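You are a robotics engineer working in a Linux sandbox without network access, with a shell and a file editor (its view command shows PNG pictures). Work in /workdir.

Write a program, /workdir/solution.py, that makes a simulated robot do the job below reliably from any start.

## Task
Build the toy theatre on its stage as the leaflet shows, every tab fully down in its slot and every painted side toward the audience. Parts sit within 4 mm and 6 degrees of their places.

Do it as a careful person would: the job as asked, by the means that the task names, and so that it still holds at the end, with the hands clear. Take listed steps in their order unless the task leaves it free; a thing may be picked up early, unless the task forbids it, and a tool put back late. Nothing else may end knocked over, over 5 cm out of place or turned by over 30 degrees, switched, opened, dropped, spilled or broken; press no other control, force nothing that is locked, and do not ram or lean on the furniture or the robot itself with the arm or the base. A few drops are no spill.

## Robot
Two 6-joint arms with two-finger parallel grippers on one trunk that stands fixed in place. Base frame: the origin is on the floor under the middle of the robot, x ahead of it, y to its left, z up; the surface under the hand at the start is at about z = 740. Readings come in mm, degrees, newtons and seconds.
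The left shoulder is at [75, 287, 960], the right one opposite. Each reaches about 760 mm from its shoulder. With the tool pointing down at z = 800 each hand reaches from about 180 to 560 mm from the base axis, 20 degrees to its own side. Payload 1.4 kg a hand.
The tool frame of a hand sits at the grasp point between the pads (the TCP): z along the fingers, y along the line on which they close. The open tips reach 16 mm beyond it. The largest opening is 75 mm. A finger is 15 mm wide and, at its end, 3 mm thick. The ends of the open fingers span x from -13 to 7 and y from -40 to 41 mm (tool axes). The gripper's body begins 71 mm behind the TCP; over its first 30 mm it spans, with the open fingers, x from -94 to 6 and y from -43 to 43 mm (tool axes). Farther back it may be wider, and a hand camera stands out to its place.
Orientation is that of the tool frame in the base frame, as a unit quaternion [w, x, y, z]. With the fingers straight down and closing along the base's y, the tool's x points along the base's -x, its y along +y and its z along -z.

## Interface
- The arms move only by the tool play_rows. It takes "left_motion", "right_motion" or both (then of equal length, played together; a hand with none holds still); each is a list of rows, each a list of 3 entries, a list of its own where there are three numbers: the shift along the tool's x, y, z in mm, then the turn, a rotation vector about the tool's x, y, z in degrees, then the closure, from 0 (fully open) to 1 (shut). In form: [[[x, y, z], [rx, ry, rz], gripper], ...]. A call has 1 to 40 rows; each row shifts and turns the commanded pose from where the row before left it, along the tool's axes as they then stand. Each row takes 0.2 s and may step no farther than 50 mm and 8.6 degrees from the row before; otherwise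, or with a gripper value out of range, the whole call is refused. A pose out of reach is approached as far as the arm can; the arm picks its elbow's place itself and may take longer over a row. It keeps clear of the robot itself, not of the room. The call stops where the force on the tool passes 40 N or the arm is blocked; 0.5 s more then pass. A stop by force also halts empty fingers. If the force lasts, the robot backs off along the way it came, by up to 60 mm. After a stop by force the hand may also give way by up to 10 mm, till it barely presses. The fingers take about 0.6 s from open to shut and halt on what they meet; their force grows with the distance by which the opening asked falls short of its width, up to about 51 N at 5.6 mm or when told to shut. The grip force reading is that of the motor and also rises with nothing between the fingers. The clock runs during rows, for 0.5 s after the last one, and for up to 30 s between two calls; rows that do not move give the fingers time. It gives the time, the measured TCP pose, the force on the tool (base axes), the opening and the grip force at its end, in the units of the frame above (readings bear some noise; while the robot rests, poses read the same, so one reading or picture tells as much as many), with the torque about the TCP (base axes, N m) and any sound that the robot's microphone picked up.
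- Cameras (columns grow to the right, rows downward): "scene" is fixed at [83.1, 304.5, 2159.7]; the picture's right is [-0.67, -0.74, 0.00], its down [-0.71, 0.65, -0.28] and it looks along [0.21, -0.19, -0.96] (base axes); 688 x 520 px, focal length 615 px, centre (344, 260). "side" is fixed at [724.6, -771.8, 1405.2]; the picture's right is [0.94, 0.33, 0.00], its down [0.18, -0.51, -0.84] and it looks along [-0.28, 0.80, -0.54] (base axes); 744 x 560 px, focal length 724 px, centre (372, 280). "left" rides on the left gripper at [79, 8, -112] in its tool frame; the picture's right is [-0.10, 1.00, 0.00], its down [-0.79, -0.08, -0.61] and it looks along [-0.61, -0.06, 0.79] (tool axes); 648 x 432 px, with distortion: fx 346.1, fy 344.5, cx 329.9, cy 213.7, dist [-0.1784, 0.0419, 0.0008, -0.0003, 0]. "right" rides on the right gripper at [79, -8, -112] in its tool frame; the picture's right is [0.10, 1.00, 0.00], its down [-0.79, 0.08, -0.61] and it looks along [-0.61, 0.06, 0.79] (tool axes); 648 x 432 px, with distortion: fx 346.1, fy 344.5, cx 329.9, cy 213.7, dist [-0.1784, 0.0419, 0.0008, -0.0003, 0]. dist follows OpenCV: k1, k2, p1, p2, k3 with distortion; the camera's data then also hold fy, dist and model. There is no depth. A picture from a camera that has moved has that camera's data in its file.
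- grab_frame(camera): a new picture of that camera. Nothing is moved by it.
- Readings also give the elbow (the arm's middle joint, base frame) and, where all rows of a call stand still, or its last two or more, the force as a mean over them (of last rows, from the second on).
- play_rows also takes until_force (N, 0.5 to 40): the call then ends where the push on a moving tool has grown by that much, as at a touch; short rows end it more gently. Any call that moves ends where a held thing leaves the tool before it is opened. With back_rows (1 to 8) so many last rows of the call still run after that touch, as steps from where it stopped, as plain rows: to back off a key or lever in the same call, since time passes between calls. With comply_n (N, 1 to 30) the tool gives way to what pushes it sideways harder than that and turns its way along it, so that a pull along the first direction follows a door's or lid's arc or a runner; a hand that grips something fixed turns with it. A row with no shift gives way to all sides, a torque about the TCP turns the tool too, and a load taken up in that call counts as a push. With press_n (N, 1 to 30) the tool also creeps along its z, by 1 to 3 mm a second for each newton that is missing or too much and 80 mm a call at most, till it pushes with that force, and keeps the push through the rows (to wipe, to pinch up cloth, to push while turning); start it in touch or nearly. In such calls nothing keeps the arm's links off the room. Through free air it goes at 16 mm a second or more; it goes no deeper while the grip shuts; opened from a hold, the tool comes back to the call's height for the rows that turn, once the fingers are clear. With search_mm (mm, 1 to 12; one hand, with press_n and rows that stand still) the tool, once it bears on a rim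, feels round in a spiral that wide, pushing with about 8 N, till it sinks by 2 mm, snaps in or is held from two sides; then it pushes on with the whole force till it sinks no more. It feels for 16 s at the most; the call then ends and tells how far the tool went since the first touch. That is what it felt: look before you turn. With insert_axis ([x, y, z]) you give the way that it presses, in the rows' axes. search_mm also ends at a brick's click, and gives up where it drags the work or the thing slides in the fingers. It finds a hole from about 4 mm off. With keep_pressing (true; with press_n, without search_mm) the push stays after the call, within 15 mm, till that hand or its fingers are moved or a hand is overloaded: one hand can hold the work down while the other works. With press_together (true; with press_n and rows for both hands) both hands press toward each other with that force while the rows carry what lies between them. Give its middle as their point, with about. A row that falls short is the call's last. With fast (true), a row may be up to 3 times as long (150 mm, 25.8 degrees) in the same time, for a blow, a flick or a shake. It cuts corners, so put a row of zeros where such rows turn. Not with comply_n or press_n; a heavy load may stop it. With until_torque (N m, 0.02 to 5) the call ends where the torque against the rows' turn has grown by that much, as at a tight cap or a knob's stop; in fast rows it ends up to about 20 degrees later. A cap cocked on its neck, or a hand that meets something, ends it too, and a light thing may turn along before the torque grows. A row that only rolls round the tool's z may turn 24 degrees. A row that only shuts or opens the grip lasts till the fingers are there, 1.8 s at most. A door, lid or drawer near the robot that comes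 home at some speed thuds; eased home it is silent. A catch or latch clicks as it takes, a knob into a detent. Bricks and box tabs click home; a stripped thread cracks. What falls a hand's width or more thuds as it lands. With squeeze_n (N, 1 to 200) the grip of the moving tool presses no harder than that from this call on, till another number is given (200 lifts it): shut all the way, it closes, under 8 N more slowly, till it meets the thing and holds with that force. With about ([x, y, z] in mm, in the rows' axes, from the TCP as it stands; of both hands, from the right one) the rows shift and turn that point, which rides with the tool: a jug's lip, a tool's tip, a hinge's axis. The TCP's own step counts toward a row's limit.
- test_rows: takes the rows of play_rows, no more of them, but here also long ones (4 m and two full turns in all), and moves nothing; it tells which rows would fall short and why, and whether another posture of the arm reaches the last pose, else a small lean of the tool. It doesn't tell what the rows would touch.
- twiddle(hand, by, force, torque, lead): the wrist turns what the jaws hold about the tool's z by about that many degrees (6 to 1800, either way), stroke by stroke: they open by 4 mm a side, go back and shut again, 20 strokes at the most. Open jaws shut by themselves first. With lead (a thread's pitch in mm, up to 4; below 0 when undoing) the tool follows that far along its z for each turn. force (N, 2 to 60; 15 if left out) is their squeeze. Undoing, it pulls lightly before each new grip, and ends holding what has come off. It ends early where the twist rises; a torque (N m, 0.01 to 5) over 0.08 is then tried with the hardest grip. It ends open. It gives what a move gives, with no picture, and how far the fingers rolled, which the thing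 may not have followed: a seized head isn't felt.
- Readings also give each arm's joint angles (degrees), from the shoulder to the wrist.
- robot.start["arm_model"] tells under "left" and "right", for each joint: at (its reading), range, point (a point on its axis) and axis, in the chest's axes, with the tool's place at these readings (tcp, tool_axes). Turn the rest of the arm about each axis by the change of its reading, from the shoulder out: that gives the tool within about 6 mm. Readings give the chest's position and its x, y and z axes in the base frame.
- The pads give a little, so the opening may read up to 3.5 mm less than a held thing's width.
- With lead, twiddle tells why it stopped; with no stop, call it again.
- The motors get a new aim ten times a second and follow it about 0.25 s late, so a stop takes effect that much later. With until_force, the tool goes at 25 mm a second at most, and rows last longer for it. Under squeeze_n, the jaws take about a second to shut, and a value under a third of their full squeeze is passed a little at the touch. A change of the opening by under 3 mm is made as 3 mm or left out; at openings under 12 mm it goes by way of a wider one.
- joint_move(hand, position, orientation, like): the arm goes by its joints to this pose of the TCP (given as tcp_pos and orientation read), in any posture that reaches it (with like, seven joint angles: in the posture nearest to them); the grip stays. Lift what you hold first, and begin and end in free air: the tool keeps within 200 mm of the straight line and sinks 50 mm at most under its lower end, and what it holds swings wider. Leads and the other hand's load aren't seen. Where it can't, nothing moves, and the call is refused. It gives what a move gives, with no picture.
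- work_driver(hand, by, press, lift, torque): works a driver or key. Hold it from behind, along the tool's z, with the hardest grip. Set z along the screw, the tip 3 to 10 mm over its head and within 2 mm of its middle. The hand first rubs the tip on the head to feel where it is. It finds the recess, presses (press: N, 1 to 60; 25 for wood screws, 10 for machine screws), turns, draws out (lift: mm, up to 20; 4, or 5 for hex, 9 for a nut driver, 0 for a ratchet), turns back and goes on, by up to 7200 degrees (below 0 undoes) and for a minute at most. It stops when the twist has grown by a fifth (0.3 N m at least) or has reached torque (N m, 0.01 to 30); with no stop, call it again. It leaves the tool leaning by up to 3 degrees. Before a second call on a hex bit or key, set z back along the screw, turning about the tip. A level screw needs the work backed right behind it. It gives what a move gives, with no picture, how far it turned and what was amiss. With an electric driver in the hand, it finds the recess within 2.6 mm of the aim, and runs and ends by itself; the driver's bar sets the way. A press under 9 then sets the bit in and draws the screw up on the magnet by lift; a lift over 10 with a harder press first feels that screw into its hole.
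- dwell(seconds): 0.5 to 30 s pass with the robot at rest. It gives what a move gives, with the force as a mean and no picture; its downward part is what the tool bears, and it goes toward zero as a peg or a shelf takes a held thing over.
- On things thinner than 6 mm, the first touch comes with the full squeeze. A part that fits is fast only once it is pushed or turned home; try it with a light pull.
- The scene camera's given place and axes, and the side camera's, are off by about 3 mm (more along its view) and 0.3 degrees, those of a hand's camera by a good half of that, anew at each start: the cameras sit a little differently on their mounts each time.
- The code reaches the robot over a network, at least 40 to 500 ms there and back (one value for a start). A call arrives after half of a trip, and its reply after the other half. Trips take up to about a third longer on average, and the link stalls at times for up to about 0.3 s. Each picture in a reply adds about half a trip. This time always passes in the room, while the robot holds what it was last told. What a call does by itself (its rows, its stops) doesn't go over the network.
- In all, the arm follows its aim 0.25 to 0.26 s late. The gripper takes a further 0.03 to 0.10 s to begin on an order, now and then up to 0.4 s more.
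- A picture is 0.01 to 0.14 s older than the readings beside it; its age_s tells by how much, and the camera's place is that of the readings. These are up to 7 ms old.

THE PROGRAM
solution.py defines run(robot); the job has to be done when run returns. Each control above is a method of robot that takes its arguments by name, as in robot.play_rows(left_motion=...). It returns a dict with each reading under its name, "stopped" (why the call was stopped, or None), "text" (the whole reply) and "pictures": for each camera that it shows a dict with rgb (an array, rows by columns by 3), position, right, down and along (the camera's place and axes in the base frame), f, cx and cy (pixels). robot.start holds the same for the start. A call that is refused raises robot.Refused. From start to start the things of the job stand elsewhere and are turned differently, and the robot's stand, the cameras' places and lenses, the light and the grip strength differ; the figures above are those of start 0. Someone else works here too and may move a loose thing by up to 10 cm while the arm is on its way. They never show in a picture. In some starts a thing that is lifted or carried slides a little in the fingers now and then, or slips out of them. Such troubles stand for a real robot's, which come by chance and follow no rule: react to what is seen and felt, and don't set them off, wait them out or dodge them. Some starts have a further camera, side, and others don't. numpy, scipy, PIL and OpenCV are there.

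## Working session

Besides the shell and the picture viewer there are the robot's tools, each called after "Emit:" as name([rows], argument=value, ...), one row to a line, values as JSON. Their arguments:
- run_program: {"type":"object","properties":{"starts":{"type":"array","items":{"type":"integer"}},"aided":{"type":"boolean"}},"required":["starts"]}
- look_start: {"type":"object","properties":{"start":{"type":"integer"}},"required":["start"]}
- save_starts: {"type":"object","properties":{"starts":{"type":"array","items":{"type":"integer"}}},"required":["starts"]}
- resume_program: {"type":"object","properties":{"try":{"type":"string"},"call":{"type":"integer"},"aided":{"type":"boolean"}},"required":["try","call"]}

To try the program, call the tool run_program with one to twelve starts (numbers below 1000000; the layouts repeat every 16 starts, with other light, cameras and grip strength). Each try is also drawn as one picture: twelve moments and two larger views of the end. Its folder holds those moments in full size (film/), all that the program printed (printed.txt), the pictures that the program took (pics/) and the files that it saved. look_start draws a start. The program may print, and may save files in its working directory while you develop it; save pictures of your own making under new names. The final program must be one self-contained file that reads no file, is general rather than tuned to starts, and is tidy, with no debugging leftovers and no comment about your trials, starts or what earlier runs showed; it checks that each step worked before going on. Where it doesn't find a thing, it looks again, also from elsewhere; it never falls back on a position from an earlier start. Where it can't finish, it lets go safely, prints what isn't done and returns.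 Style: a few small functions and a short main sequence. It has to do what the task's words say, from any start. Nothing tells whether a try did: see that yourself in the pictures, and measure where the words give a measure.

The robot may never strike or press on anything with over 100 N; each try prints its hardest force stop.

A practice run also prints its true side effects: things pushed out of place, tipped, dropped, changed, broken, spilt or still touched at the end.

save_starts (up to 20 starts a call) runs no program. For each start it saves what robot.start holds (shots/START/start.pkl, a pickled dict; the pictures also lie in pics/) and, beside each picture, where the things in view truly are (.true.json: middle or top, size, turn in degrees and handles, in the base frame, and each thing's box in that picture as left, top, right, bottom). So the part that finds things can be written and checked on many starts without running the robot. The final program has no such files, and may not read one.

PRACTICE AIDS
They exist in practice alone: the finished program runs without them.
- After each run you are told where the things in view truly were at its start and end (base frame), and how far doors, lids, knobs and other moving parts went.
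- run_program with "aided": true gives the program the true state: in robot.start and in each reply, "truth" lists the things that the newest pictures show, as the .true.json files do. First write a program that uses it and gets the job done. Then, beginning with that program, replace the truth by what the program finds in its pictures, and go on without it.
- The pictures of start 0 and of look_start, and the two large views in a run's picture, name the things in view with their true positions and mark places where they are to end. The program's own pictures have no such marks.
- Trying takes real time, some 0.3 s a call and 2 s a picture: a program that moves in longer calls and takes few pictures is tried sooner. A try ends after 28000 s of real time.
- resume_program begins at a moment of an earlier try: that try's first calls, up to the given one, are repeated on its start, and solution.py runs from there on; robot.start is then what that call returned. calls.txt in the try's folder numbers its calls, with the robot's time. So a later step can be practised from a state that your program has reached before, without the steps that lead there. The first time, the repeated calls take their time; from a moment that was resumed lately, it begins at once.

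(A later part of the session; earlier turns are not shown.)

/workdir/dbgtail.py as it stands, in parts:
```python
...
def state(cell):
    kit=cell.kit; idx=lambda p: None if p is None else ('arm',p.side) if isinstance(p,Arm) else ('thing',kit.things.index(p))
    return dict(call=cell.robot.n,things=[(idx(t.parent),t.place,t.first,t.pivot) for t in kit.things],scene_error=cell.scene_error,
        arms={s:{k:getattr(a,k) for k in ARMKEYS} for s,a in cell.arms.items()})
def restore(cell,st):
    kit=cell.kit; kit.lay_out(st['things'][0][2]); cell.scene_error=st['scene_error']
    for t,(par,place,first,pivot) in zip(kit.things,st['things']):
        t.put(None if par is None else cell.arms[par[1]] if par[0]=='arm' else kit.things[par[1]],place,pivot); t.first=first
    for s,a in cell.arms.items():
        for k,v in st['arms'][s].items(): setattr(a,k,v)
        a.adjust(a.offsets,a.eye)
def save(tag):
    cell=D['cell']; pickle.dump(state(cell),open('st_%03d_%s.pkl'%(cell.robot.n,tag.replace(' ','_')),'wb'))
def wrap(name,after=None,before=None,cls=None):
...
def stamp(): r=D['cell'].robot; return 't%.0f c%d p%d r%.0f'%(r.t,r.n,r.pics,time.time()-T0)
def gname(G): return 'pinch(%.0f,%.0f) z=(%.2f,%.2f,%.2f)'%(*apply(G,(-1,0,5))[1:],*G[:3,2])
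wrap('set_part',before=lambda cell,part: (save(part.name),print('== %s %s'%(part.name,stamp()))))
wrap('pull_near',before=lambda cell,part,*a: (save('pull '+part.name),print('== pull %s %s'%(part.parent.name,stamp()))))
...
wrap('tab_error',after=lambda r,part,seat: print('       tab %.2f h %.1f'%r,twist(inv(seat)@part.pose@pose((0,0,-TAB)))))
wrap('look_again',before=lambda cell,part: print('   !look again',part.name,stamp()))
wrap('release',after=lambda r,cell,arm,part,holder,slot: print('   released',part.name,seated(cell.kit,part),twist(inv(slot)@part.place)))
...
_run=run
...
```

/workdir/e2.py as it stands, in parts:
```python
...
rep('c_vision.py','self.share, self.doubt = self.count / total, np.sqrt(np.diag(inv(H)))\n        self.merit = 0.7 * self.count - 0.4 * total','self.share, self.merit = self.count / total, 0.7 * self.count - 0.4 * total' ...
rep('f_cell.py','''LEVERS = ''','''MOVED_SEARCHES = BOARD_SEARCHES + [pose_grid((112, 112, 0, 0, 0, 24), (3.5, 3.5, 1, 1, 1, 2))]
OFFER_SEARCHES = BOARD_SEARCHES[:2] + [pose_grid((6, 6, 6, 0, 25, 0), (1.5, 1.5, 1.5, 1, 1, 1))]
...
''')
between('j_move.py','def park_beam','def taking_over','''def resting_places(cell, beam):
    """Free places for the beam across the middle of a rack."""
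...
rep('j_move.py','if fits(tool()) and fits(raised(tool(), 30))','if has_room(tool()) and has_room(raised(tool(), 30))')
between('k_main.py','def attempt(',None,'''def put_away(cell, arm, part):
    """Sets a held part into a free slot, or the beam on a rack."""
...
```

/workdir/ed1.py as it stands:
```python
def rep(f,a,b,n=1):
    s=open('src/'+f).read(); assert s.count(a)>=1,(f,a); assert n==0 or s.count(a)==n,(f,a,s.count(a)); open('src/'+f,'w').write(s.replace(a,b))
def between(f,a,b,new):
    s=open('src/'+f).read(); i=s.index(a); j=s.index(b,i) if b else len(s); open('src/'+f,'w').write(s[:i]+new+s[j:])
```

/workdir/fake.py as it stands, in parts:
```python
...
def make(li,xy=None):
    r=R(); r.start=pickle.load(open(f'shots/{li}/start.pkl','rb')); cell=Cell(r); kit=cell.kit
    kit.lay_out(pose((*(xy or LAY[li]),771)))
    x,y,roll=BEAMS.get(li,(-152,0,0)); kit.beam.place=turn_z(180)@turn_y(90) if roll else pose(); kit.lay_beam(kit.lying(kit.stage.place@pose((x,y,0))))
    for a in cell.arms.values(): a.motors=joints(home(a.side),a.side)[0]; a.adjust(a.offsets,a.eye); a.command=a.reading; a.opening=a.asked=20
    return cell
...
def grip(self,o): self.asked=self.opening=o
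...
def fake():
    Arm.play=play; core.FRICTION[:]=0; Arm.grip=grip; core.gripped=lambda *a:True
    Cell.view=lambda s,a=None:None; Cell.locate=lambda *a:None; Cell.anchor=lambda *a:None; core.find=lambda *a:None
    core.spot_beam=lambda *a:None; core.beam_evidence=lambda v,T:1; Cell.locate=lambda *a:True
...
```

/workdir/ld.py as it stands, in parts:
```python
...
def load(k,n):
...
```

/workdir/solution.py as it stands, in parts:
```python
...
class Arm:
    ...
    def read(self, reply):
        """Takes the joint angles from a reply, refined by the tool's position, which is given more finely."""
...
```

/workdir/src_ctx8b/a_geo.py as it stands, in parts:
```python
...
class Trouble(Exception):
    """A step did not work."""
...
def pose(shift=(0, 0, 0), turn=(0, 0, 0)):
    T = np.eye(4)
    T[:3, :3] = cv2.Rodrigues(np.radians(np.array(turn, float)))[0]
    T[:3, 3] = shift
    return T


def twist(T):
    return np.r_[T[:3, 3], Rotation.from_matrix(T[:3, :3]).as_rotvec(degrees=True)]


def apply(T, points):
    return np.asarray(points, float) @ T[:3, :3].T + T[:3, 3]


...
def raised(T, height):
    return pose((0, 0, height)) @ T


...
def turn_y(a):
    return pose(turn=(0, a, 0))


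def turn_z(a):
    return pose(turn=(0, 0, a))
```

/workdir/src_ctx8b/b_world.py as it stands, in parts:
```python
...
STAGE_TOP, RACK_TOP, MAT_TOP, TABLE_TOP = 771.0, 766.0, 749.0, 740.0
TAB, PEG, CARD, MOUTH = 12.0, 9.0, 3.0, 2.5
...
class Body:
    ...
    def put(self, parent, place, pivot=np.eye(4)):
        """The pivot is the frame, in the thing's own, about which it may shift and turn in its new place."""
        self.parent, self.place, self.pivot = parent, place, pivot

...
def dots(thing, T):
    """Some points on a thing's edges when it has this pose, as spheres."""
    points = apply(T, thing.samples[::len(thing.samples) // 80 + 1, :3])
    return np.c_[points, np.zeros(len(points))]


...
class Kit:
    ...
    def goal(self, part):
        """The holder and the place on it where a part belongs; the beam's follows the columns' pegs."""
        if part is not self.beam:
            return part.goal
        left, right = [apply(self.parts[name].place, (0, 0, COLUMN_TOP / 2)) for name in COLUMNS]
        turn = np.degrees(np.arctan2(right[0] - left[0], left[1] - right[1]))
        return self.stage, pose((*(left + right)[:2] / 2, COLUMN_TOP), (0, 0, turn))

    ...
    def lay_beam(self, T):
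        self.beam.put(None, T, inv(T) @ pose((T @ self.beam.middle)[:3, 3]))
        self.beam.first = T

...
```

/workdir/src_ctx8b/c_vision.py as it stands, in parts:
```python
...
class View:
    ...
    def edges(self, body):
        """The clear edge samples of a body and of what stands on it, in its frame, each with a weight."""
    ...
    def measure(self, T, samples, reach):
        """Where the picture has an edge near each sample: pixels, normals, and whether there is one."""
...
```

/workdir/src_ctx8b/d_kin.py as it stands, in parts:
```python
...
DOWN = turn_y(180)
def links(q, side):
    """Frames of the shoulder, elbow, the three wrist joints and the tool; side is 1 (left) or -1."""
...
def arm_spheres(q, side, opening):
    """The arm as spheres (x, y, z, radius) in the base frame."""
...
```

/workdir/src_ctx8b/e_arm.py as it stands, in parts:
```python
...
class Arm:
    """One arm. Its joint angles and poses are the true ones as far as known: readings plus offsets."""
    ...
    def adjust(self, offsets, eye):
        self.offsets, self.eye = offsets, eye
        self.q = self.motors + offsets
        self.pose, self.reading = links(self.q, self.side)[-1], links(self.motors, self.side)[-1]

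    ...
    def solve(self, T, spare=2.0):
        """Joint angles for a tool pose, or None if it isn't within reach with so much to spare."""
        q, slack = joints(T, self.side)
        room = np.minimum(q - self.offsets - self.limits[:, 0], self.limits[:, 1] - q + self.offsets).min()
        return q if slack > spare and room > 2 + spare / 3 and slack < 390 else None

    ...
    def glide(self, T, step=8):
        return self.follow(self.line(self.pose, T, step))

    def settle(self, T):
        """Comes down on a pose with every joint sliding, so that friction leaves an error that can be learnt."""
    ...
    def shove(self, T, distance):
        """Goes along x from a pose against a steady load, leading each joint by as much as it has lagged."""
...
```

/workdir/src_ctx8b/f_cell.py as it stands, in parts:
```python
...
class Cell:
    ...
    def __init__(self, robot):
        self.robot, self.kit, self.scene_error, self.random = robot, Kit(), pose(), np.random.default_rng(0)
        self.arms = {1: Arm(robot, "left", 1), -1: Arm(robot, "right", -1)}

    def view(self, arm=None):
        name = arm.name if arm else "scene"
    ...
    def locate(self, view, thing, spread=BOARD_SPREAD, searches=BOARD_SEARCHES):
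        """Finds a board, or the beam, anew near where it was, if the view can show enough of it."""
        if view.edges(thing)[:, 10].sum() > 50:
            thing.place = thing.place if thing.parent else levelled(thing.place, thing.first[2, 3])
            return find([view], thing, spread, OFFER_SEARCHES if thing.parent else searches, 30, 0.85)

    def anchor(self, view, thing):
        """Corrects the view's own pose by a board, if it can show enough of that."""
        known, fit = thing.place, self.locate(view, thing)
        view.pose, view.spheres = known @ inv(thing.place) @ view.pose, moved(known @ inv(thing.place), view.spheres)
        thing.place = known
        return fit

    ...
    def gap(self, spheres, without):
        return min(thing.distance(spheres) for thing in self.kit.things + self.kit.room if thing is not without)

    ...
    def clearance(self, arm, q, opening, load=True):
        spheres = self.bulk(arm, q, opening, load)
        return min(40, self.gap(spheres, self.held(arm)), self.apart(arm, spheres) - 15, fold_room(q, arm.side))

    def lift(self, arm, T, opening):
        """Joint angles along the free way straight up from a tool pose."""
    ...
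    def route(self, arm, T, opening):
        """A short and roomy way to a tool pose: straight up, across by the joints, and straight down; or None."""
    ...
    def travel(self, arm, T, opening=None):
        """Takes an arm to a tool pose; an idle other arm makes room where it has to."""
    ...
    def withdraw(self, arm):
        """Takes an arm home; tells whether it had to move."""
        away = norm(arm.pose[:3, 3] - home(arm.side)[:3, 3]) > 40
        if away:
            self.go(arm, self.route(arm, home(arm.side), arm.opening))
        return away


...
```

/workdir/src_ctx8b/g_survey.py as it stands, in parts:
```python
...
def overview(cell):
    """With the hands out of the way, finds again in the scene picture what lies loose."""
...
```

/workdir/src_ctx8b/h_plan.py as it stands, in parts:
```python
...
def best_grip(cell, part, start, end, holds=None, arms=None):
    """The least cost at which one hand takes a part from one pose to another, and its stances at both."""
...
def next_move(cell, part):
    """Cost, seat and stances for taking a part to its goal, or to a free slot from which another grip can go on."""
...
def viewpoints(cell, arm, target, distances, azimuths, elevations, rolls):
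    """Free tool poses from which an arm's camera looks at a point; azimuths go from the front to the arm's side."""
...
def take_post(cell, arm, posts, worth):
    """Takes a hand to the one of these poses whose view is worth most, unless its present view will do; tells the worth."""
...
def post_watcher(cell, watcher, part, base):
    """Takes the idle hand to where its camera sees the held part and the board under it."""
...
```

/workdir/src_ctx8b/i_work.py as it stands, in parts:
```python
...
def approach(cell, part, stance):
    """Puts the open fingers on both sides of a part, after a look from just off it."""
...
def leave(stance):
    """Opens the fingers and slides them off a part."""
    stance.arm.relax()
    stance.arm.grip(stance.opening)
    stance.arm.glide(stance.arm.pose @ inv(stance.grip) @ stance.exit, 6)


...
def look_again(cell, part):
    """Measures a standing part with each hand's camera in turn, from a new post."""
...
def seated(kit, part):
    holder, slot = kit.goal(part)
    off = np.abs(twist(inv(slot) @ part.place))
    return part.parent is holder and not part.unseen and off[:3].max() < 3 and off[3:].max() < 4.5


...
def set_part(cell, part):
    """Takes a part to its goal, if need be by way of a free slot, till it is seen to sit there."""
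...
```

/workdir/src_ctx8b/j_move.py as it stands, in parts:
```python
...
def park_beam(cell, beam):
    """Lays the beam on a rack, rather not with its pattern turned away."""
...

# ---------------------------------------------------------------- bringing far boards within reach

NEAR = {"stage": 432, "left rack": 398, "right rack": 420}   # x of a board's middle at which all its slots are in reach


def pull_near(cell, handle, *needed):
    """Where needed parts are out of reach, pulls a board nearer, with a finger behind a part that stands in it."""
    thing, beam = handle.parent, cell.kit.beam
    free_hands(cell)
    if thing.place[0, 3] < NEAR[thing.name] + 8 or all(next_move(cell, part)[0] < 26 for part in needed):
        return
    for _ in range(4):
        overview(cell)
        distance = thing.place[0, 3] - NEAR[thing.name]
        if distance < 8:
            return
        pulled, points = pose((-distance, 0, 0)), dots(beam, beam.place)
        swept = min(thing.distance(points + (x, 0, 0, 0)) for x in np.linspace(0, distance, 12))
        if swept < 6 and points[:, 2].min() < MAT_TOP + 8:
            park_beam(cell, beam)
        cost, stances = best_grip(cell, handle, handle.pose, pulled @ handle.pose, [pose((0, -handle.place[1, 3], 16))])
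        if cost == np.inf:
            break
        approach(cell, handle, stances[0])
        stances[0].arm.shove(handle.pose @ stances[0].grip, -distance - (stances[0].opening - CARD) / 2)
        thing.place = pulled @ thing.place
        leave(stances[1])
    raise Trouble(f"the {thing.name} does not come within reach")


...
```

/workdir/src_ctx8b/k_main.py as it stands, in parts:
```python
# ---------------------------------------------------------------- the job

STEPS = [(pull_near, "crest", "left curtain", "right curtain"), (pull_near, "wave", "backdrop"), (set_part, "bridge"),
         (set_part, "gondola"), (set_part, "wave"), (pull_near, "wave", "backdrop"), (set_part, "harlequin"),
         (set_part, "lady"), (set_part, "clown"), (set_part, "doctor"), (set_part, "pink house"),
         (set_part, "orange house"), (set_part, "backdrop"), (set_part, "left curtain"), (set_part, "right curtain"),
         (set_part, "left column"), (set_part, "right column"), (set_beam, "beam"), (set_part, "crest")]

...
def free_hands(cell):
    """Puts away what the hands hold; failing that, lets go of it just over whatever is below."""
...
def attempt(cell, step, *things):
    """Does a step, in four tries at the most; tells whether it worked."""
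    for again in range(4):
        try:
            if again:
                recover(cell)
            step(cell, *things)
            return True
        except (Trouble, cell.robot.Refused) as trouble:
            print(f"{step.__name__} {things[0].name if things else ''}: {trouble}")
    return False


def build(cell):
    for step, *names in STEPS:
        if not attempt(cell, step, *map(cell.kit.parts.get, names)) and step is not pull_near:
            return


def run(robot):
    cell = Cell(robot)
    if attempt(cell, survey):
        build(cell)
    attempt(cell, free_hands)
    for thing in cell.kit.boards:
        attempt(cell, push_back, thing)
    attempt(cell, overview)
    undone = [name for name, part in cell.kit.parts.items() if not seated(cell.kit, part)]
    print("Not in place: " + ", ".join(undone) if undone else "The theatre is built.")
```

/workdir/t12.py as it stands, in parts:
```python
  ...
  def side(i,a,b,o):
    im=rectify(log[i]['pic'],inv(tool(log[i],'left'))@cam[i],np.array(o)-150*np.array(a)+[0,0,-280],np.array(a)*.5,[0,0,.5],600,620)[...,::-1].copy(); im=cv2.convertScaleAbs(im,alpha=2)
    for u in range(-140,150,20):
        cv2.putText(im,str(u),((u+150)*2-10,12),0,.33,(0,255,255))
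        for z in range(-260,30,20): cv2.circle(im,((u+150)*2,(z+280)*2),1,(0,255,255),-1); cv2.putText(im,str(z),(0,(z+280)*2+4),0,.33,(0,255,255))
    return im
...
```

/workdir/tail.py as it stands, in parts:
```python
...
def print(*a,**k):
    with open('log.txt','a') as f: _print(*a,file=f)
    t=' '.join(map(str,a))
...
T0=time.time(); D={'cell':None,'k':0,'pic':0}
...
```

```bash
cd /workdir; cp -r src src_ctx9a; cat > e11.py <<'E'
from ed1 import *
between('j_move.py','def pull_near','# ---------------------------------------------------------------- the job' if False else None,'''def wanted_x(cell, thing, needed):
    """Where a board has to come for the needed parts to be in easy reach; a short pull need not be undone."""
    place = thing.place
    for x in (place[0, 3], cell.pulled.get(thing, place)[0, 3] - LEEWAY):
        thing.place = pose((x - place[0, 3], 0, 0)) @ place
        easy = x > NEAR[thing.name] and all(next_move(cell, part)[0] < 26 for part in needed)
        thing.place = place
        if easy:
            return x
    return NEAR[thing.name]


def pull_near(cell, handle, *needed):
    """Where needed parts are out of reach, pulls a board nearer, with a finger behind a part that stands in it."""
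    thing, beam = handle.parent, cell.kit.beam
    holds = [pose((0, aside - handle.place[1, 3], 16)) for aside in (0, 12, -12)]
    free_hands(cell)
    x = wanted_x(cell, thing, needed)
    for _ in range(4):
        distance = thing.place[0, 3] - x
        if distance < 8:
            return
        cell.pulled.setdefault(thing, thing.place)
        pulled, points = pose((-distance, 0, 0)), dots(beam, beam.place)
        swept = min(thing.distance(points + (ahead, 0, 0, 0)) for ahead in np.linspace(0, distance, 12))
        if swept < 6 and points[:, 2].min() < MAT_TOP + 8:
            park_beam(cell, beam)
        options = (best_grip(cell, handle, handle.pose, pulled @ handle.pose, each)[1] for each in (holds[:1], holds[1:]))
        stances = next(filter(None, options), None)
        if stances is None:
            break
        approach(cell, handle, stances[0])
        stances[0].arm.shove(handle.pose @ stances[0].grip, -distance - (stances[0].opening - CARD) / 2)
        thing.place = pulled @ thing.place
        leave(stances[1])
        overview(cell)
    raise Trouble(f"the {thing.name} does not come within reach")


def push_back(cell, thing):
    """Pushes a pulled board back toward where it stood, with shut fingertips on its front, beside its middle to steer it."""
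    def tool():
        aside = 4 * twist(inv(cell.pulled[thing]) @ thing.place)[5]
        front = thing.place @ pose((thing.low[0] - 12, np.clip(aside, -40, 40), -7))
        return front @ turn_y(-pitch) @ turn_z(roll) @ DOWN @ pose((1, 0, -16))

    def has_room(T):
        q = arm.solve(T, 8)
        return q is not None and cell.gap(arm_spheres(q, arm.side, 0), None) > 4

    arm, short = cell.arms[1 if thing.place[1, 3] > 0 else -1], 28 * (thing is cell.kit.stage)
    for _ in range(5):
        distance = min(cell.pulled[thing][0, 3] - thing.place[0, 3] - short, 50)
        if distance < 13:
            return
        for pitch, roll in itertools.product((20, 10, 30, 0, 40), (90, -90)):
            if has_room(tool()) and has_room(raised(tool(), 30)) and arm.solve(pose((distance + 12, 0, 0)) @ tool()) is not None:
                break
        else:
            break
        cell.travel(arm, raised(tool(), 30), 0)
        cell.locate(cell.view(arm), thing)
        arm.settle(tool())
        arm.shove(tool(), distance + 9)
        thing.place = pose((distance, 0, 0)) @ thing.place
        arm.glide(pose((-10, 0, 30)) @ arm.pose)
        cell.locate(cell.view(arm), thing)
    raise Trouble(f"the {thing.name} is not back in its place")


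# ---------------------------------------------------------------- looking the work over

def front_view(cell, arm):
    """A picture of the whole stage, from in front and from the arm's own side."""
    def worth(view):
        return np.mean([min(1, len(view.edges(part)) / 60) for part in standing(cell.kit)]) * 0.8

    cell.withdraw(arm)
    target = apply(cell.kit.stage.pose, (0, 0, 45))
    take_post(cell, arm, viewpoints(cell, arm, target, (250, 300, 360), (0, 20, 40), (35, 50), (0, 35, -35)), worth)
    view = cell.view(arm)
    return view if cell.anchor(view, cell.kit.stage) else None


def standing(kit):
    return [part for part in kit.parts.values() if part.parent is kit.stage]


def review(cell):
    """Sets again whatever has been jolted out of its seat on the stage, while it can still be reached."""
    views, jolted = [view for view in (front_view(cell, arm) for arm in cell.arms.values()) if view], []
    for part in standing(cell.kit):
        with contextlib.suppress(Trouble):
            measure(views, part)
        if not seated(cell.kit, part):
            jolted.append(part)
    for part in jolted:
        part.unseen = True
        set_part(cell, part)


def straighten(cell, part):
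    """Stands a tall card that leans in its slot upright, between fingers that stop short of gripping it."""
    for _ in range(3):
        look_again(cell, part)
        if abs((inv(part.goal[1]) @ part.place @ part.middle)[0, 3]) < 2.4:
            return
        part.put(*part.goal)
        stances = best_grip(cell, part, part.pose, part.pose)[1]
        if stances:
            approach(cell, part, stances[0])
            stances[0].arm.grip(part.thickness + 1.5)
            leave(stances[0])


''')
rep('j_move.py',"in reach\n\n\ndef wanted_x","in reach\nLEEWAY = 36\n\n\ndef wanted_x")
rep('f_cell.py','''-1: Arm(robot, "right", -1)}
''','''-1: Arm(robot, "right", -1)}
        self.pulled = {}   # where each board stood before it was pulled
''')
rep('k_main.py','''(set_part, "right column"), (set_beam, "beam")''','''(set_part, "right column"), (review,), (set_beam, "beam")''')
rep('k_main.py',"and step is not pull_near:","and step not in (pull_near, review):")
rep('k_main.py','''    if attempt(cell, survey):
        build(cell)
    attempt(cell, free_hands)
    for thing in cell.kit.boards:
        attempt(cell, push_back, thing)
''','''    built = attempt(cell, survey) and build(cell)
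    attempt(cell, free_hands)
    for thing in sorted(cell.pulled, key=cell.kit.boards.index):
        attempt(cell, push_back, thing)
    if built:
        attempt(cell, straighten, cell.kit.parts["backdrop"])
''')
rep('k_main.py','''            return


def run''','''            return False
    return True


def run''')
E
python3 e11.py; ./build.sh
cat > t84.py <<'E'
from dbg import *
import fake,core,sys
fake.fake()
for li in map(int,sys.argv[1:]):
    cell=fake.make(li); kit=cell.kit; out=[]
    for s in (1,-1): kit.racks[s].place[0,3]=min(kit.racks[s].place[0,3],NEAR[kit.racks[s].name])
    kit.lay_beam(pose((0,-900,0))@kit.beam.place)
    for n in ('bridge','gondola','wave'): kit.parts[n].put(*kit.goal(kit.parts[n]))
    x=wanted_x(cell,kit.stage,[kit.parts['backdrop']]); h=kit.parts['wave']; d=kit.stage.place[0,3]-x
    out.append('pull %.0f'%d)
    if d>8: out+=['%.0f'%best_grip(cell,h,h.pose,pose((-d,0,0))@h.pose,[pose((0,a,16)) for a in A])[0] for A in ((0,),(12,-12))]
    kit.stage.place=pose((-max(d,0),0,0))@kit.stage.place
    for f,*m in STEPS[:17]:
        if f is set_part: kit.parts[m[0]].put(*kit.goal(kit.parts[m[0]]))
    for n in ('clown','harlequin','doctor','wave','gondola','bridge','pink house','left curtain'):
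        p=kit.parts[n]; c,st=best_grip(cell,p,p.pose,p.pose); out.append('%s %.0f'%(n[:6],c))
    print(li,out,flush=True)
E
python3 t84.py 0 2 7 8 10 12 5 15
```

```text
0 ['pull 36', '16', '15', 'clown 10', 'harleq 10', 'doctor 14', 'wave 23', 'gondol 15', 'bridge inf', 'pink h 15', 'left c 11']
2 ['pull 36', '18', '19', 'clown 9', 'harleq 11', 'doctor 11', 'wave 23', 'gondol 16', 'bridge inf', 'pink h 15', 'left c 11']
7 ['pull 36', '11', '11', 'clown 11', 'harleq 9', 'doctor 11', 'wave 21', 'gondol 14', 'bridge inf', 'pink h 17', 'left c 10']
8 ['pull 36', '11', '12', 'clown 11', 'harleq 9', 'doctor 11', 'wave 21', 'gondol 15', 'bridge inf', 'pink h 17', 'left c 10']
10 ['pull 91', '15', '15', 'clown 10', 'harleq 9', 'doctor 13', 'wave 22', 'gondol 15', 'bridge inf', 'pink h 15', 'left c 10']
12 ['pull 97', '14', '15', 'clown 11', 'harleq 9', 'doctor inf', 'wave 21', 'gondol 14', 'bridge inf', 'pink h 16', 'left c 10']
5 ['pull 0', 'clown 9', 'harleq inf', 'doctor 9', 'wave 21', 'gondol 17', 'bridge inf', 'pink h 16', 'left c 19']
15 ['pull -55', 'clown 9', 'harleq 9', 'doctor 11', 'wave 21', 'gondol 14', 'bridge inf', 'pink h 15', 'left c 10']
```

```bash
cd /workdir; cat > e12.py <<'E'
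from ed1 import *
between('j_move.py','def review','def straighten','''def looks_seated(kit, views, part):
    """Whether the views give no cause to doubt a part."""
    before = part.place
    with contextlib.suppress(Trouble):
        measure(views, part)
    verdict, part.place = seated(kit, part), before
    return verdict


def review(cell):
    """Sets again whatever has been jolted out of its seat on the stage, while it can still be reached."""
    views = [view for view in (front_view(cell, arm) for arm in cell.arms.values()) if view]
    for part in standing(cell.kit):
        part.unseen = not looks_seated(cell.kit, views, part)
        attempt(cell, set_part, part)


''')
E
python3 e12.py
python3 - <<'E'
s=open('/workdir/dbgtail.py').read()
s=s.replace("scene_error=cell.scene_error,\n","scene_error=cell.scene_error,pulled={kit.things.index(t):p for t,p in cell.pulled.items()},\n")
s=s.replace("cell.scene_error=st['scene_error']\n","cell.scene_error=st['scene_error']; cell.pulled={kit.things[i]:p for i,p in st.get('pulled',{}).items()}\n")
s=s.replace("wrap('set_part',before=lambda cell,part: (save(part.name),print('== %s %s'%(part.name,stamp()))))","wrap('set_part',before=lambda cell,part: seated(cell.kit,part) or (save(part.name),print('== %s %s'%(part.name,stamp()))))\nwrap('review',before=lambda cell: (save('review'),print('== review',stamp())))\nwrap('straighten',before=lambda cell,p: (save('straighten'),print('== straighten',stamp())),after=lambda r,cell,p: print('   straightened',twist(inv(p.goal[1])@p.place)))\nwrap('take_post',after=lambda r,*a: print('       post %.2f'%r))")
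s=s.replace("wrap('look_again',before=lambda cell,part: print('   !look again',part.name,stamp()))","wrap('look_again',before=lambda cell,part: print('   %slook again'%('!'*part.unseen),part.name,stamp()))")
open('/workdir/dbgtail.py','w').write(s)
E
cat > tail1.py <<'E'
def main(robot):
    cell=resumed(robot); kit=cell.kit
    for b in kit.boards:
        if b.first[0,3]-b.place[0,3]>20: cell.pulled[b]=b.first
    del STEPS[:17]
    globals()['Cell']=lambda r:cell; globals()['survey']=lambda c:None
    _run(cell.robot)
E
python3 mk.py tail1.py runs/026_start56/st_594_setbeam.pkl; python3 -c "import ast;ast.parse(open('/workdir/solution.py').read())"; sed -n '592,596p' runs/026_start56/calls.txt | cut -c1-150
```

```text
592 1709.8 s play_rows
593 1709.9 s grab_frame
594 1710.0 s grab_frame
595 1723.0 s play_rows
596 1731.6 s play_rows
```

Emit:
resume_program(try="026_start56", call=594)

```text
start 56: the program ran to its end; ended at 2438 s after 191 calls; force stops 0; side effects: none; picture: runs/027_start56/film.png
truly, at the start (base frame, mm): toy stage middle [484.0, 132.0, 760.0], turned -90.0 degrees; cream bridge middle [460.0, 464.0, 795.0], turned -90.0 degrees; black gondola middle [405.0, 361.0, 781.0], turned -90.0 degrees; teal wave strip middle [350.0, 456.0, 771.0], turned -90.0 degrees; red harlequin figure middle [404.0, -178.0, 791.0], turned -90.0 degrees; pink lady figure middle [403.0, -235.0, 791.0], turned -90.0 degrees; white clown figure middle [404.0, -67.0, 794.0], turned -90.0 degrees; black doctor figure middle [404.0, -123.0, 792.0], turned -90.0 degrees; orange house middle [515.0, 344.0, 822.0], turned -90.0 degrees; pink house middle [515.0, 434.0, 822.0], turned -90.0 degrees; blue backdrop middle [572.0, 413.0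, 829.0], turned -90.0 degrees; left red curtain middle [569.0, -81.0, 822.0], turned -90.0 degrees; right red curtain middle [569.0, -160.0, 822.0], turned -90.0 degrees; gold mask crest middle [349.0, -150.0, 784.0], turned -90.0 degrees; striped column middle [514.0, -195.0, 829.0], turned -90.0 degrees; striped column middle [513.0, -242.0, 829.0], turned -90.0 degrees
truly, at the end (base frame, mm): toy stage middle [457.0, 109.0, 760.0], turned -88.0 degrees; cream bridge middle [515.0, 111.0, 800.0], turned -88.0 degrees; black gondola middle [489.0, 109.0, 786.0], turned -88.0 degrees; teal wave strip middle [460.0, 108.0, 776.0], turned -88.0 degrees; red harlequin figure middle [430.0, 162.0, 796.0], turned -88.0 degrees; pink lady figure middle [431.0, 126.0, 796.0], turned -89.0 degrees; white clown figure middle [432.0, 90.0, 799.0], turned -88.0 degrees; black doctor figure middle [433.0, 53.0, 797.0], turned -88.0 degrees; orange house middle [511.0, 194.0, 827.0], turned -88.0 degrees; pink house middle [521.0, 27.0, 827.0], turned -88.0 degrees; blue backdrop middle [540.0, 111.0, 834.0], turned -88.0 degrees; left red curtain middle [454.0, 164.0, 794.0], turned -117.0 degrees; right red curtain middle [406.0, 16.0, 827.0], turned -88.0 degrees; gold mask crest middle [348.0, -151.0, 784.0], turned -90.0 degrees; striped column middle [383.0, 227.0, 835.0], turned -133.0 degrees; striped column middle [169.0, -91.0, 56.0], turned 1.0 degrees
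!look again bridge t1770 c604 p2 r1409
!look again clown t1789 c607 p3 r1434
! c618 heard thud
!TROUBLE the doctor is not seen where it should be t1950 c666 p23 r1668 ['review', 'looks_seated', 'measure', 'find', 'find']
!find failed v43 beam
!TROUBLE the beam is not seen in its slot t2330 c736 p43 r2026 ['build', 'attempt', 'set_beam', 'set_part', 'look_again']
Not in place: beam, crest
done t2438 c785 p48 r2134
```

```bash
cd /workdir; head -75 runs/027_start56/log.txt | cut -c1-170
```

```text
== review t0 c594 p0 r1367
       post 0.78
       loc v1 stage n139 0.84 at[-33.   -2.6  -0.5  -0.3  -0.   -1.5]
       post 0.75
       loc v2 stage n144 0.86 at[-34.    1.5  -0.2   0.1   0.3  -1. ]
     fit v2 bridge n127 0.79 mv[ 0.4 -0.8  3.8 -0.5 -1.2 -0.2]
== bridge t1770 c604 p2 r1409
   !look again bridge t1770 c604 p2 r1409
       post 0.64
       loc v3 stage n117 0.85 at[-33.7  -1.7  -1.   -0.2   0.1  -1.4]
     fit v3 bridge n56 0.74 mv[ 0.6 -0.7  2.6  0.1  0.2 -1. ]
     fit v2 wave n69 0.75 mv[ 0.3 -0.3  0.3  0.5 -3.6  0.1]
     fit v2 gondola n175 0.89 mv[ 0.3  0.2  0.1  0.4 -0.6 -0.1]
     fit v2 harlequi n171 0.76 mv[-0.2 -0.4  0.2 -0.1 -1.3  0.4]
     fit v2 lady n145 0.81 mv[-0.3  0.4 -0.3  0.   0.3 -0.5]
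     fit v2 clown n150 0.79 mv[-0.   1.4  2.6 -9.6 -0.8 -0.1]
== clown t1789 c607 p3 r1434
   !look again clown t1789 c607 p3 r1434
       post 0.28
       loc v4 stage n187 0.90 at[-33.9  -1.1  -0.5  -0.1   0.2  -1.3]
     fit v4 clown n76 0.80 mv[ -0.3   1.8   4.2 -10.3  -2.8   0.3]
   pick clown t1820 c610 p4 r1454 right cost 12.5 pinch(-0,36) z=(-0.00,0.50,-0.87) open 29
       loc v5 stage n104 0.83 at[-34.9   2.4   1.8   0.4   0.1  -0.9]
       grip 0 2.2
   insert t1847 c617 p5 r1473 stage [-26. -18.   0.]
   ! c618 heard thud
       post 0.51
       loc v6 stage n157 0.84 at[-59.3 -18.8  -0.    0.2   0.2   1.3]
       loc v7 stage n176 0.87 at[-56.6 -21.7  -0.4  -0.1   0.3   1. ]
     fit v7 clown n38 0.76 mv[-0.9  0.7 -1.3  0.6  0.3 -0.2]
       tab 0.84 h 17.4 [ 0.5 -0.8  5.4 -0.   0.1 -0.2]
       tab 1.86 h 15.9 [-0.7  1.9  3.9  0.2 -0.2  0.4]
       tab 1.36 h 15.2 [-0.8  1.4  3.2 -0.  -0.2 -0. ]
       tab 1.18 h 15.8 [-0.7  1.2  3.8  0.1 -0.   0.3]
       tab 0.52 h 15.8 [ 0.5  0.5  3.8  0.2 -0.1  0.2]
       loc v8 stage n131 0.81 at[-59.2 -19.3   0.1   0.3   0.1   1.3]
       loc v9 stage n147 0.83 at[-57.5 -21.    2.6  -0.3   0.7   0.9]
     fit v9 clown n71 0.74 mv[-0.8  0.3 -1.9  5.7  0.3 -0.1]
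       tab 2.56 h 14.7 [0.4 2.5 1.8 5.9 0.  0.3]
       tab 1.75 h 14.6 [-0.1 -1.7  2.6 -0.2  0.3 -0. ]
       tab 0.66 h 15.1 [-0.5 -0.7  3.1 -0.  -0.  -0. ]
       loc v10 stage n122 0.80 at[-59.2 -19.2   0.6   0.3   0.2   1.3]
       loc v11 stage n140 0.83 at[-55.9 -21.5   0.8  -0.    0.2   1. ]
     fit v11 clown n73 0.70 mv[-0.7 -0.8  0.5 -0.6  0.2 -0.1]
       tab 1.78 h 15.2 [-0.4 -1.8  3.1 -0.7 -0.1  0.1]
       tab 1.32 h 15.8 [ 0.6  1.3  3.8 -0.1 -0.1  0.2]
       tab 2.50 h 17.1 [ 1.4  2.5  5.1 -0.  -0.1  0.2]
       tab 1.39 h 12.8 [-0.7 -1.4  0.8 -0.4  0.2 -0.1]
       tab 1.25 h 13.2 [-1.2 -0.3  1.2 -0.1  0.2 -0. ]
       tab 0.98 h 15.9 [-0.1  1.   3.8  0.2  0.   0.2]
       loc v12 stage n123 0.80 at[-59.2 -19.3   0.5   0.3   0.2   1.3]
       loc v13 stage n130 0.82 at[-55.6 -21.3   1.5   0.1   0.2   1.1]
     fit v13 clown n74 0.76 mv[-0.7  0.1  0.8 -0.5  0.2  0. ]
       tab 1.17 h 16.8 [-0.2  1.2  4.7 -0.3 -0.   0.2]
       tab 0.44 h 14.8 [-0.4  0.3  2.7 -0.1 -0.   0. ]
       loc v14 stage n117 0.79 at[-58.8 -19.6   0.5   0.3   0.1   1.2]
       loc v15 stage n144 0.83 at[-56.7 -20.8   3.7  -0.3   0.6   0.9]
     fit v15 clown n62 0.76 mv[-0.7  0.5 -0.6 -1.1  0.1 -0.1]
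       tab 0.79 h 14.4 [-0.6  0.8  2.2 -1.3 -0.1 -0. ]
       tab 1.99 h 9.6 [ 0.3  2.  -2.6 -1.  -0.3  0. ]
       rub 1.5
       tab 1.82 h 10.3 [ 1.4  1.8 -1.8 -1.2 -0.1  0. ]
       rub 2.5
       tab 1.46 h 10.3 [ 1.4  1.4 -1.9 -1.1  0.1  0.1]
       tab 1.46 h 10.3 [ 1.4  1.4 -1.9 -1.1  0.1  0.1]
       tab 1.10 h 17.1 [ 0.7 -1.1  5.1  0.1 -0.1 -0.1]
       tab 1.04 h 19.1 [ 1.  -0.3  7.1  0.2 -0.1 -0.1]
       tab 0.40 h 18.1 [ 0.4  0.2  6.   0.4  0.  -0.1]
       loc v16 stage n122 0.79 at[-59.5 -19.3   0.3   0.3   0.2   1.3]
       loc v17 stage n154 0.85 at[-55.  -21.2   2.   -0.    0.    1. ]
     fit v17 clown n81 0.79 mv[-0.6 -1.1  0.4 -0.2  0.  -0.2]
       tab 1.18 h 18.7 [ 1.1 -1.2  6.7  0.1 -0.1 -0.2]
       tab 1.87 h 17.3 [ 1.9 -0.   5.3 -0.1 -0.1 -0. ]
       tab 0.76 h 15.3 [ 0.7 -0.2  3.2 -0.3  0.  -0.3]
       loc v18 stage n118 0.81 at[-59.2 -19.4  -0.    0.2   0.2   1.3]
```

View /workdir/runs/027_start56/film.png

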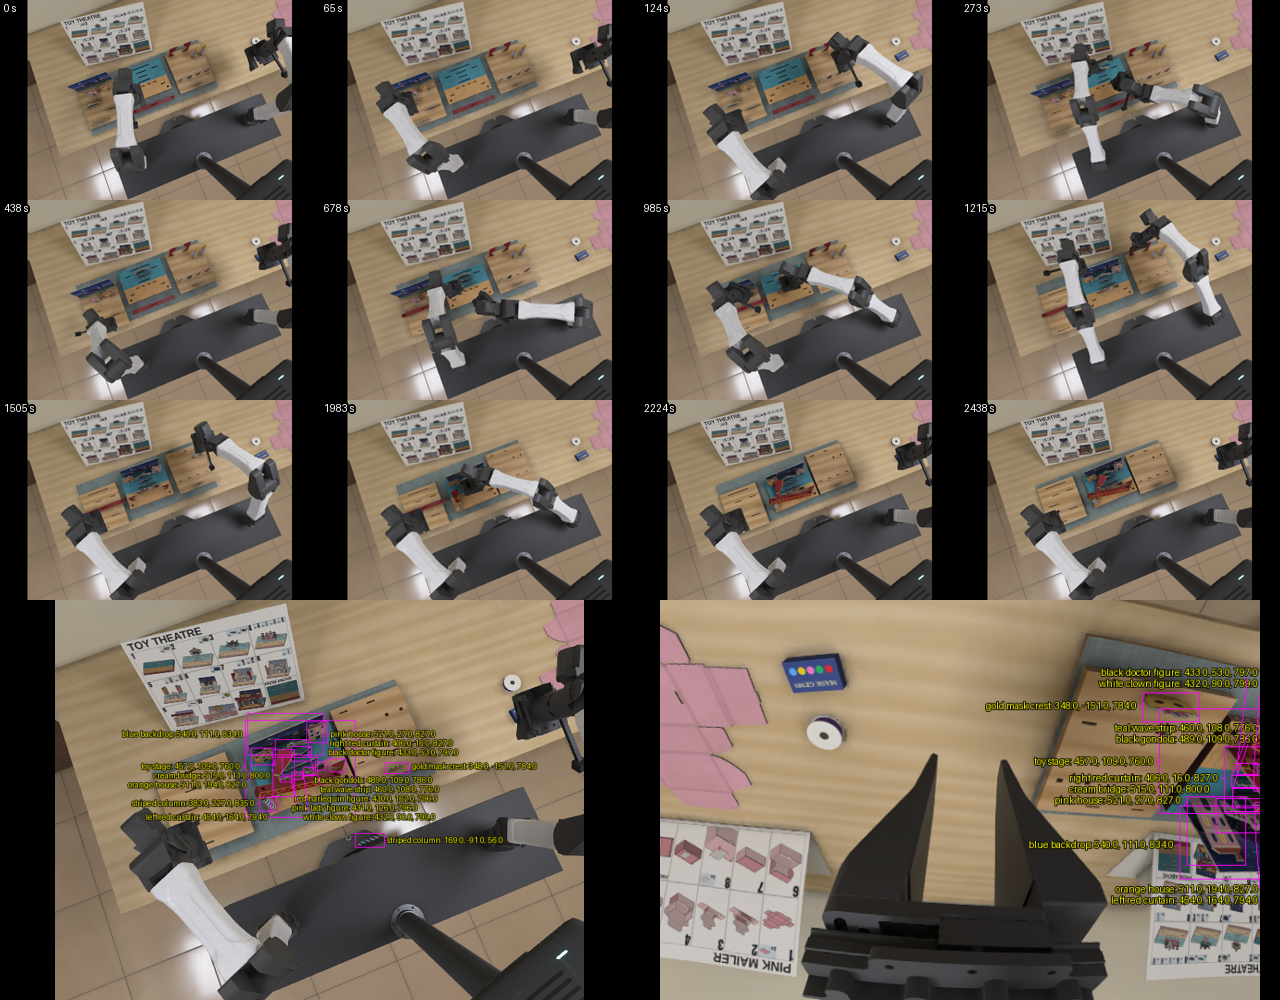

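```bash
cd /workdir; sed -n '608,622p' runs/027_start56/calls.txt; ls runs/027_start56/pics | head -12; cat ld.py sh.py
```

```text
608 1810.8 s play_rows
609 1819.8 s play_rows
610 1819.9 s grab_frame
611 1831.4 s play_rows
612 1839.3 s play_rows
613 1839.4 s grab_frame
614 1841.9 s play_rows
615 1843.9 s play_rows
616 1845.2 s play_rows
617 1847.0 s play_rows
618 1852.0 s play_rows
619 1861.1 s play_rows
620 1863.1 s play_rows
621 1863.2 s grab_frame
622 1863.3 s grab_frame
654_left.json
654_left.png
659_left.json
659_left.png
665_right.json
665_right.png
668_left.json
668_left.png
671_left.json
671_left.png
674_right.json
674_right.png
from dbg import *
import glob,json,os,re,core
src=open('dbgtail.py').read(); exec(src[src.index('def restore'):src.index('def save')])
class R: pass
def rundir(k): return glob.glob("runs/%03d_*"%k if isinstance(k,int) else "runs/%03d_start%d"%k)[0]
def picture(f):
    pic=json.load(open(f[:-4]+'.json')); pic['rgb']=cv2.imread(f)[...,::-1].copy()
    for a,b in (('f','focal_px'),('f','fx')):
        if a not in pic and b in pic: pic[a]=pic[b]
    return pic
def blank(k):
    r=R(); r.start=pickle.load(open('shots/%d/start.pkl'%(int(rundir(k).split('start')[1])%16),'rb')); return Cell(r)
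def load(k,n):
    d=rundir(k); cell=blank(k)
    st,name,P=pickle.load(open(d+'/view_%03d.pkl'%n,'rb'))
    restore(cell,st)
    files=[f for f in sorted(glob.glob(d+'/pics/*.png'),key=lambda f:int(os.path.basename(f).split('_')[0])) if not os.path.basename(f).startswith('000')]
    files=files[len(files)-len(glob.glob(d+'/view_*.pkl')):]
    f=files[n-1]; assert name in f,(f,name)
    return cell,View(picture(f),P,cell.kit.things+STAND,np.vstack([a.spheres() for a in cell.arms.values()]))
"""sh.py run start thing views...: overlays"""
from ld import *
import sys
k=(int(sys.argv[1]),int(sys.argv[2])); names=sys.argv[3].split(','); ims=[]
for n in map(int,sys.argv[4:]):
    cell,v=load(k,n)
    bodies=[b for b in cell.kit.things if b.name in names]
    for b in cell.kit.boards:
        if b.name in names:
            try: cell.anchor(v,b)
            except Trouble: pass
    im=overlay(v,bodies,1.0,(60,40,782,520) if v.size[0]>800 else None,1.2); cv2.putText(im,str(n),(5,20),0,0.7,(0,255,255),2); ims.append(im)
cv2.imwrite('v/sh.png',sheet(ims,2))
```

```bash
cd /workdir; cat > t85.py <<'E'
from ld import *
import fake
cell,v=load((27,56),5); kit=cell.kit; arm=cell.arms[-1]; part=kit.parts['clown']
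print('q',arm.q,'pose',twist(inv(kit.stage.pose)@arm.pose))
c6,v6=load((27,56),6); a6=c6.arms[-1]; print('q6',a6.q,'motors',a6.motors,'limits',a6.limits.T, twist(inv(kit.stage.pose)@a6.pose))
p6=c6.kit.parts['clown']
part.parent and None
G=inv(p6.place); T0=raised(part.pose@G,24); T1=raised(kit.stage.pose@part.goal[1],34)@G
print('from',arm.solve(T0),'to',arm.solve(T1))
part.put(arm,p6.place,p6.pivot); arm.motors=arm.solve(T0)-arm.offsets; arm.opening=2.2; arm.asked=0; arm.adjust(arm.offsets,arm.eye)
print('up',[round(cell.clearance(arm,q,2.2),1) for q in cell.lift(arm,arm.pose,2.2)],'down',[round(cell.clearance(arm,q,2.2),1) for q in cell.lift(arm,T1,2.2)])
for seed in range(4):
    cell.random=np.random.default_rng(seed); path=cell.route(arm,T1,2.2)
    print(len(path),[(tuple(np.rint(apply(inv(kit.stage.pose),links(q,-1)[-1][:3,3])).astype(int).tolist()),int(cell.clearance(arm,q,2.2))) for q in path])
E
python3 t85.py; python3 sh.py 27 56 stage,clown 5 6 7 4
```

```text
q [ 49.15  57.81  45.82  59.47  78.78 -39.83] pose [ -32.6   -31.75   85.82 -117.19  113.76   18.19]
q6 [ 46.54  54.02  57.91  44.15  70.09 -38.24] motors [ 46.7   54.02  57.58  42.37  72.7  -35.3 ] limits [[-148.  -88.    2.  -88.    2. -118.]
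 [ 173.  118.  175.   88.  178.  118.]] [ -23.48  -18.7    72.7  -109.93  109.78   29.87]
from [ 49.99  64.19  38.32  59.98  79.23 -38.73] to [ 46.6   53.8   58.45  44.68  70.42 -38.32]
up [np.float64(5.8), np.float64(7.8), np.float64(12.0)] down [np.float64(6.2), np.float64(11.4), np.float64(13.0), np.float64(19.4), np.float64(29.6), 40, 40, 40]
18 [((-28, -15, 80), 7), ((-28, -15, 95), 12), ((-28, -15, 95), 12), ((-27, -15, 107), 15), ((-27, -16, 118), 21), ((-26, -17, 130), 28), ((-26, -18, 141), 37), ((-26, -19, 153), 40), ((-26, -20, 164), 40), ((-26, -22, 176), 40), ((-26, -22, 176), 40), ((-26, -22, 161), 40), ((-26, -22, 146), 40), ((-26, -22, 131), 29), ((-26, -22, 116), 19), ((-26, -22, 101), 12), ((-26, -22, 86), 11), ((-26, -22, 71), 6)]
18 [((-28, -15, 80), 7), ((-28, -15, 95), 12), ((-28, -15, 95), 12), ((-27, -15, 107), 15), ((-27, -16, 118), 21), ((-26, -17, 130), 28), ((-26, -18, 141), 37), ((-26, -19, 153), 40), ((-26, -20, 164), 40), ((-26, -22, 176), 40), ((-26, -22, 176), 40), ((-26, -22, 161), 40), ((-26, -22, 146), 40), ((-26, -22, 131), 29), ((-26, -22, 116), 19), ((-26, -22, 101), 12), ((-26, -22, 86), 11), ((-26, -22, 71), 6)]
18 [((-28, -15, 80), 7), ((-28, -15, 95), 12), ((-28, -15, 95), 12), ((-27, -15, 107), 15), ((-27, -16, 118), 21), ((-26, -17, 130), 28), ((-26, -18, 141), 37), ((-26, -19, 153), 40), ((-26, -20, 164), 40), ((-26, -22, 176), 40), ((-26, -22, 176), 40), ((-26, -22, 161), 40), ((-26, -22, 146), 40), ((-26, -22, 131), 29), ((-26, -22, 116), 19), ((-26, -22, 101), 12), ((-26, -22, 86), 11), ((-26, -22, 71), 6)]
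18 [((-28, -15, 80), 7), ((-28, -15, 95), 12), ((-28, -15, 95), 12), ((-27, -15, 107), 15), ((-27, -16, 118), 21), ((-26, -17, 130), 28), ((-26, -18, 141), 37), ((-26, -19, 153), 40), ((-26, -20, 164), 40), ((-26, -22, 176), 40), ((-26, -22, 176), 40), ((-26, -22, 161), 40), ((-26, -22, 146), 40), ((-26, -22, 131), 29), ((-26, -22, 116), 19), ((-26, -22, 101), 12), ((-26, -22, 86), 11), ((-26, -22, 71), 6)]
```

View /workdir/v/sh.png

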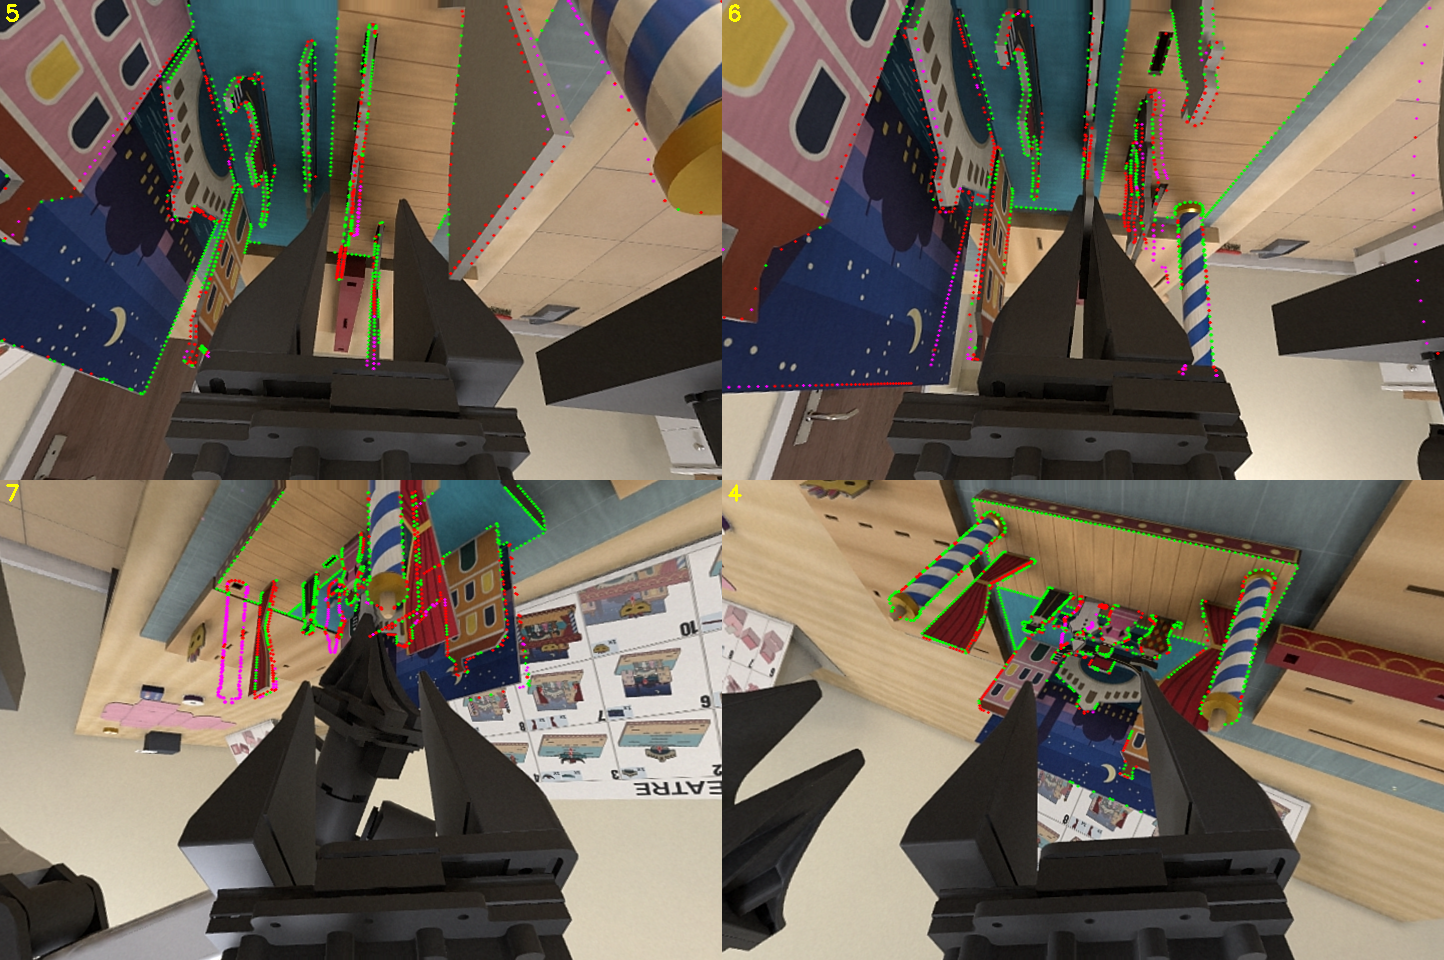

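```bash
cd /workdir; cat > e13.py <<'E'
from ed1 import *
between('j_move.py','def looks_seated','def review','''def jolted(views, part):
    """Whether the views show a part riding high or cocked in its slot."""
    before = part.place
    with contextlib.suppress(Trouble):
        measure(views, part)
    _, _, height, tilt, _, _ = twist(inv(part.goal[1]) @ part.place)
    part.place = before
    return height > 6 or abs(tilt) > 4.5


''')
rep('j_move.py','''        part.unseen = not looks_seated(cell.kit, views, part)
''','''        part.unseen = jolted(views, part)
''')
E
python3 e13.py
cat > tail2.py <<'E'
def main(robot):
    cell=resumed(robot); kit=cell.kit; part=kit.parts['clown']; part.unseen=True
    look_again(cell,part); cost,part.seat,stances=next_move(cell,part); arm=stances[0].arm; other=cell.arms[-arm.side]
    approach(cell,part,stances[0]); arm.grip(0)
    post_watcher(cell,other,kit.parts['lady'],kit.stage)
    for h in (0,6,6,6):
        if h: arm.glide(raised(arm.pose,h),3)
        print('!lift',h,arm.pose[2,3],cell.robot.last.get('right_wrist_force'))
        try: cell.anchor(cell.view(other),kit.stage)
        except Trouble: pass
E
python3 mk.py tail2.py runs/026_start56/st_594_setbeam.pkl
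```

```text
(no output)
```

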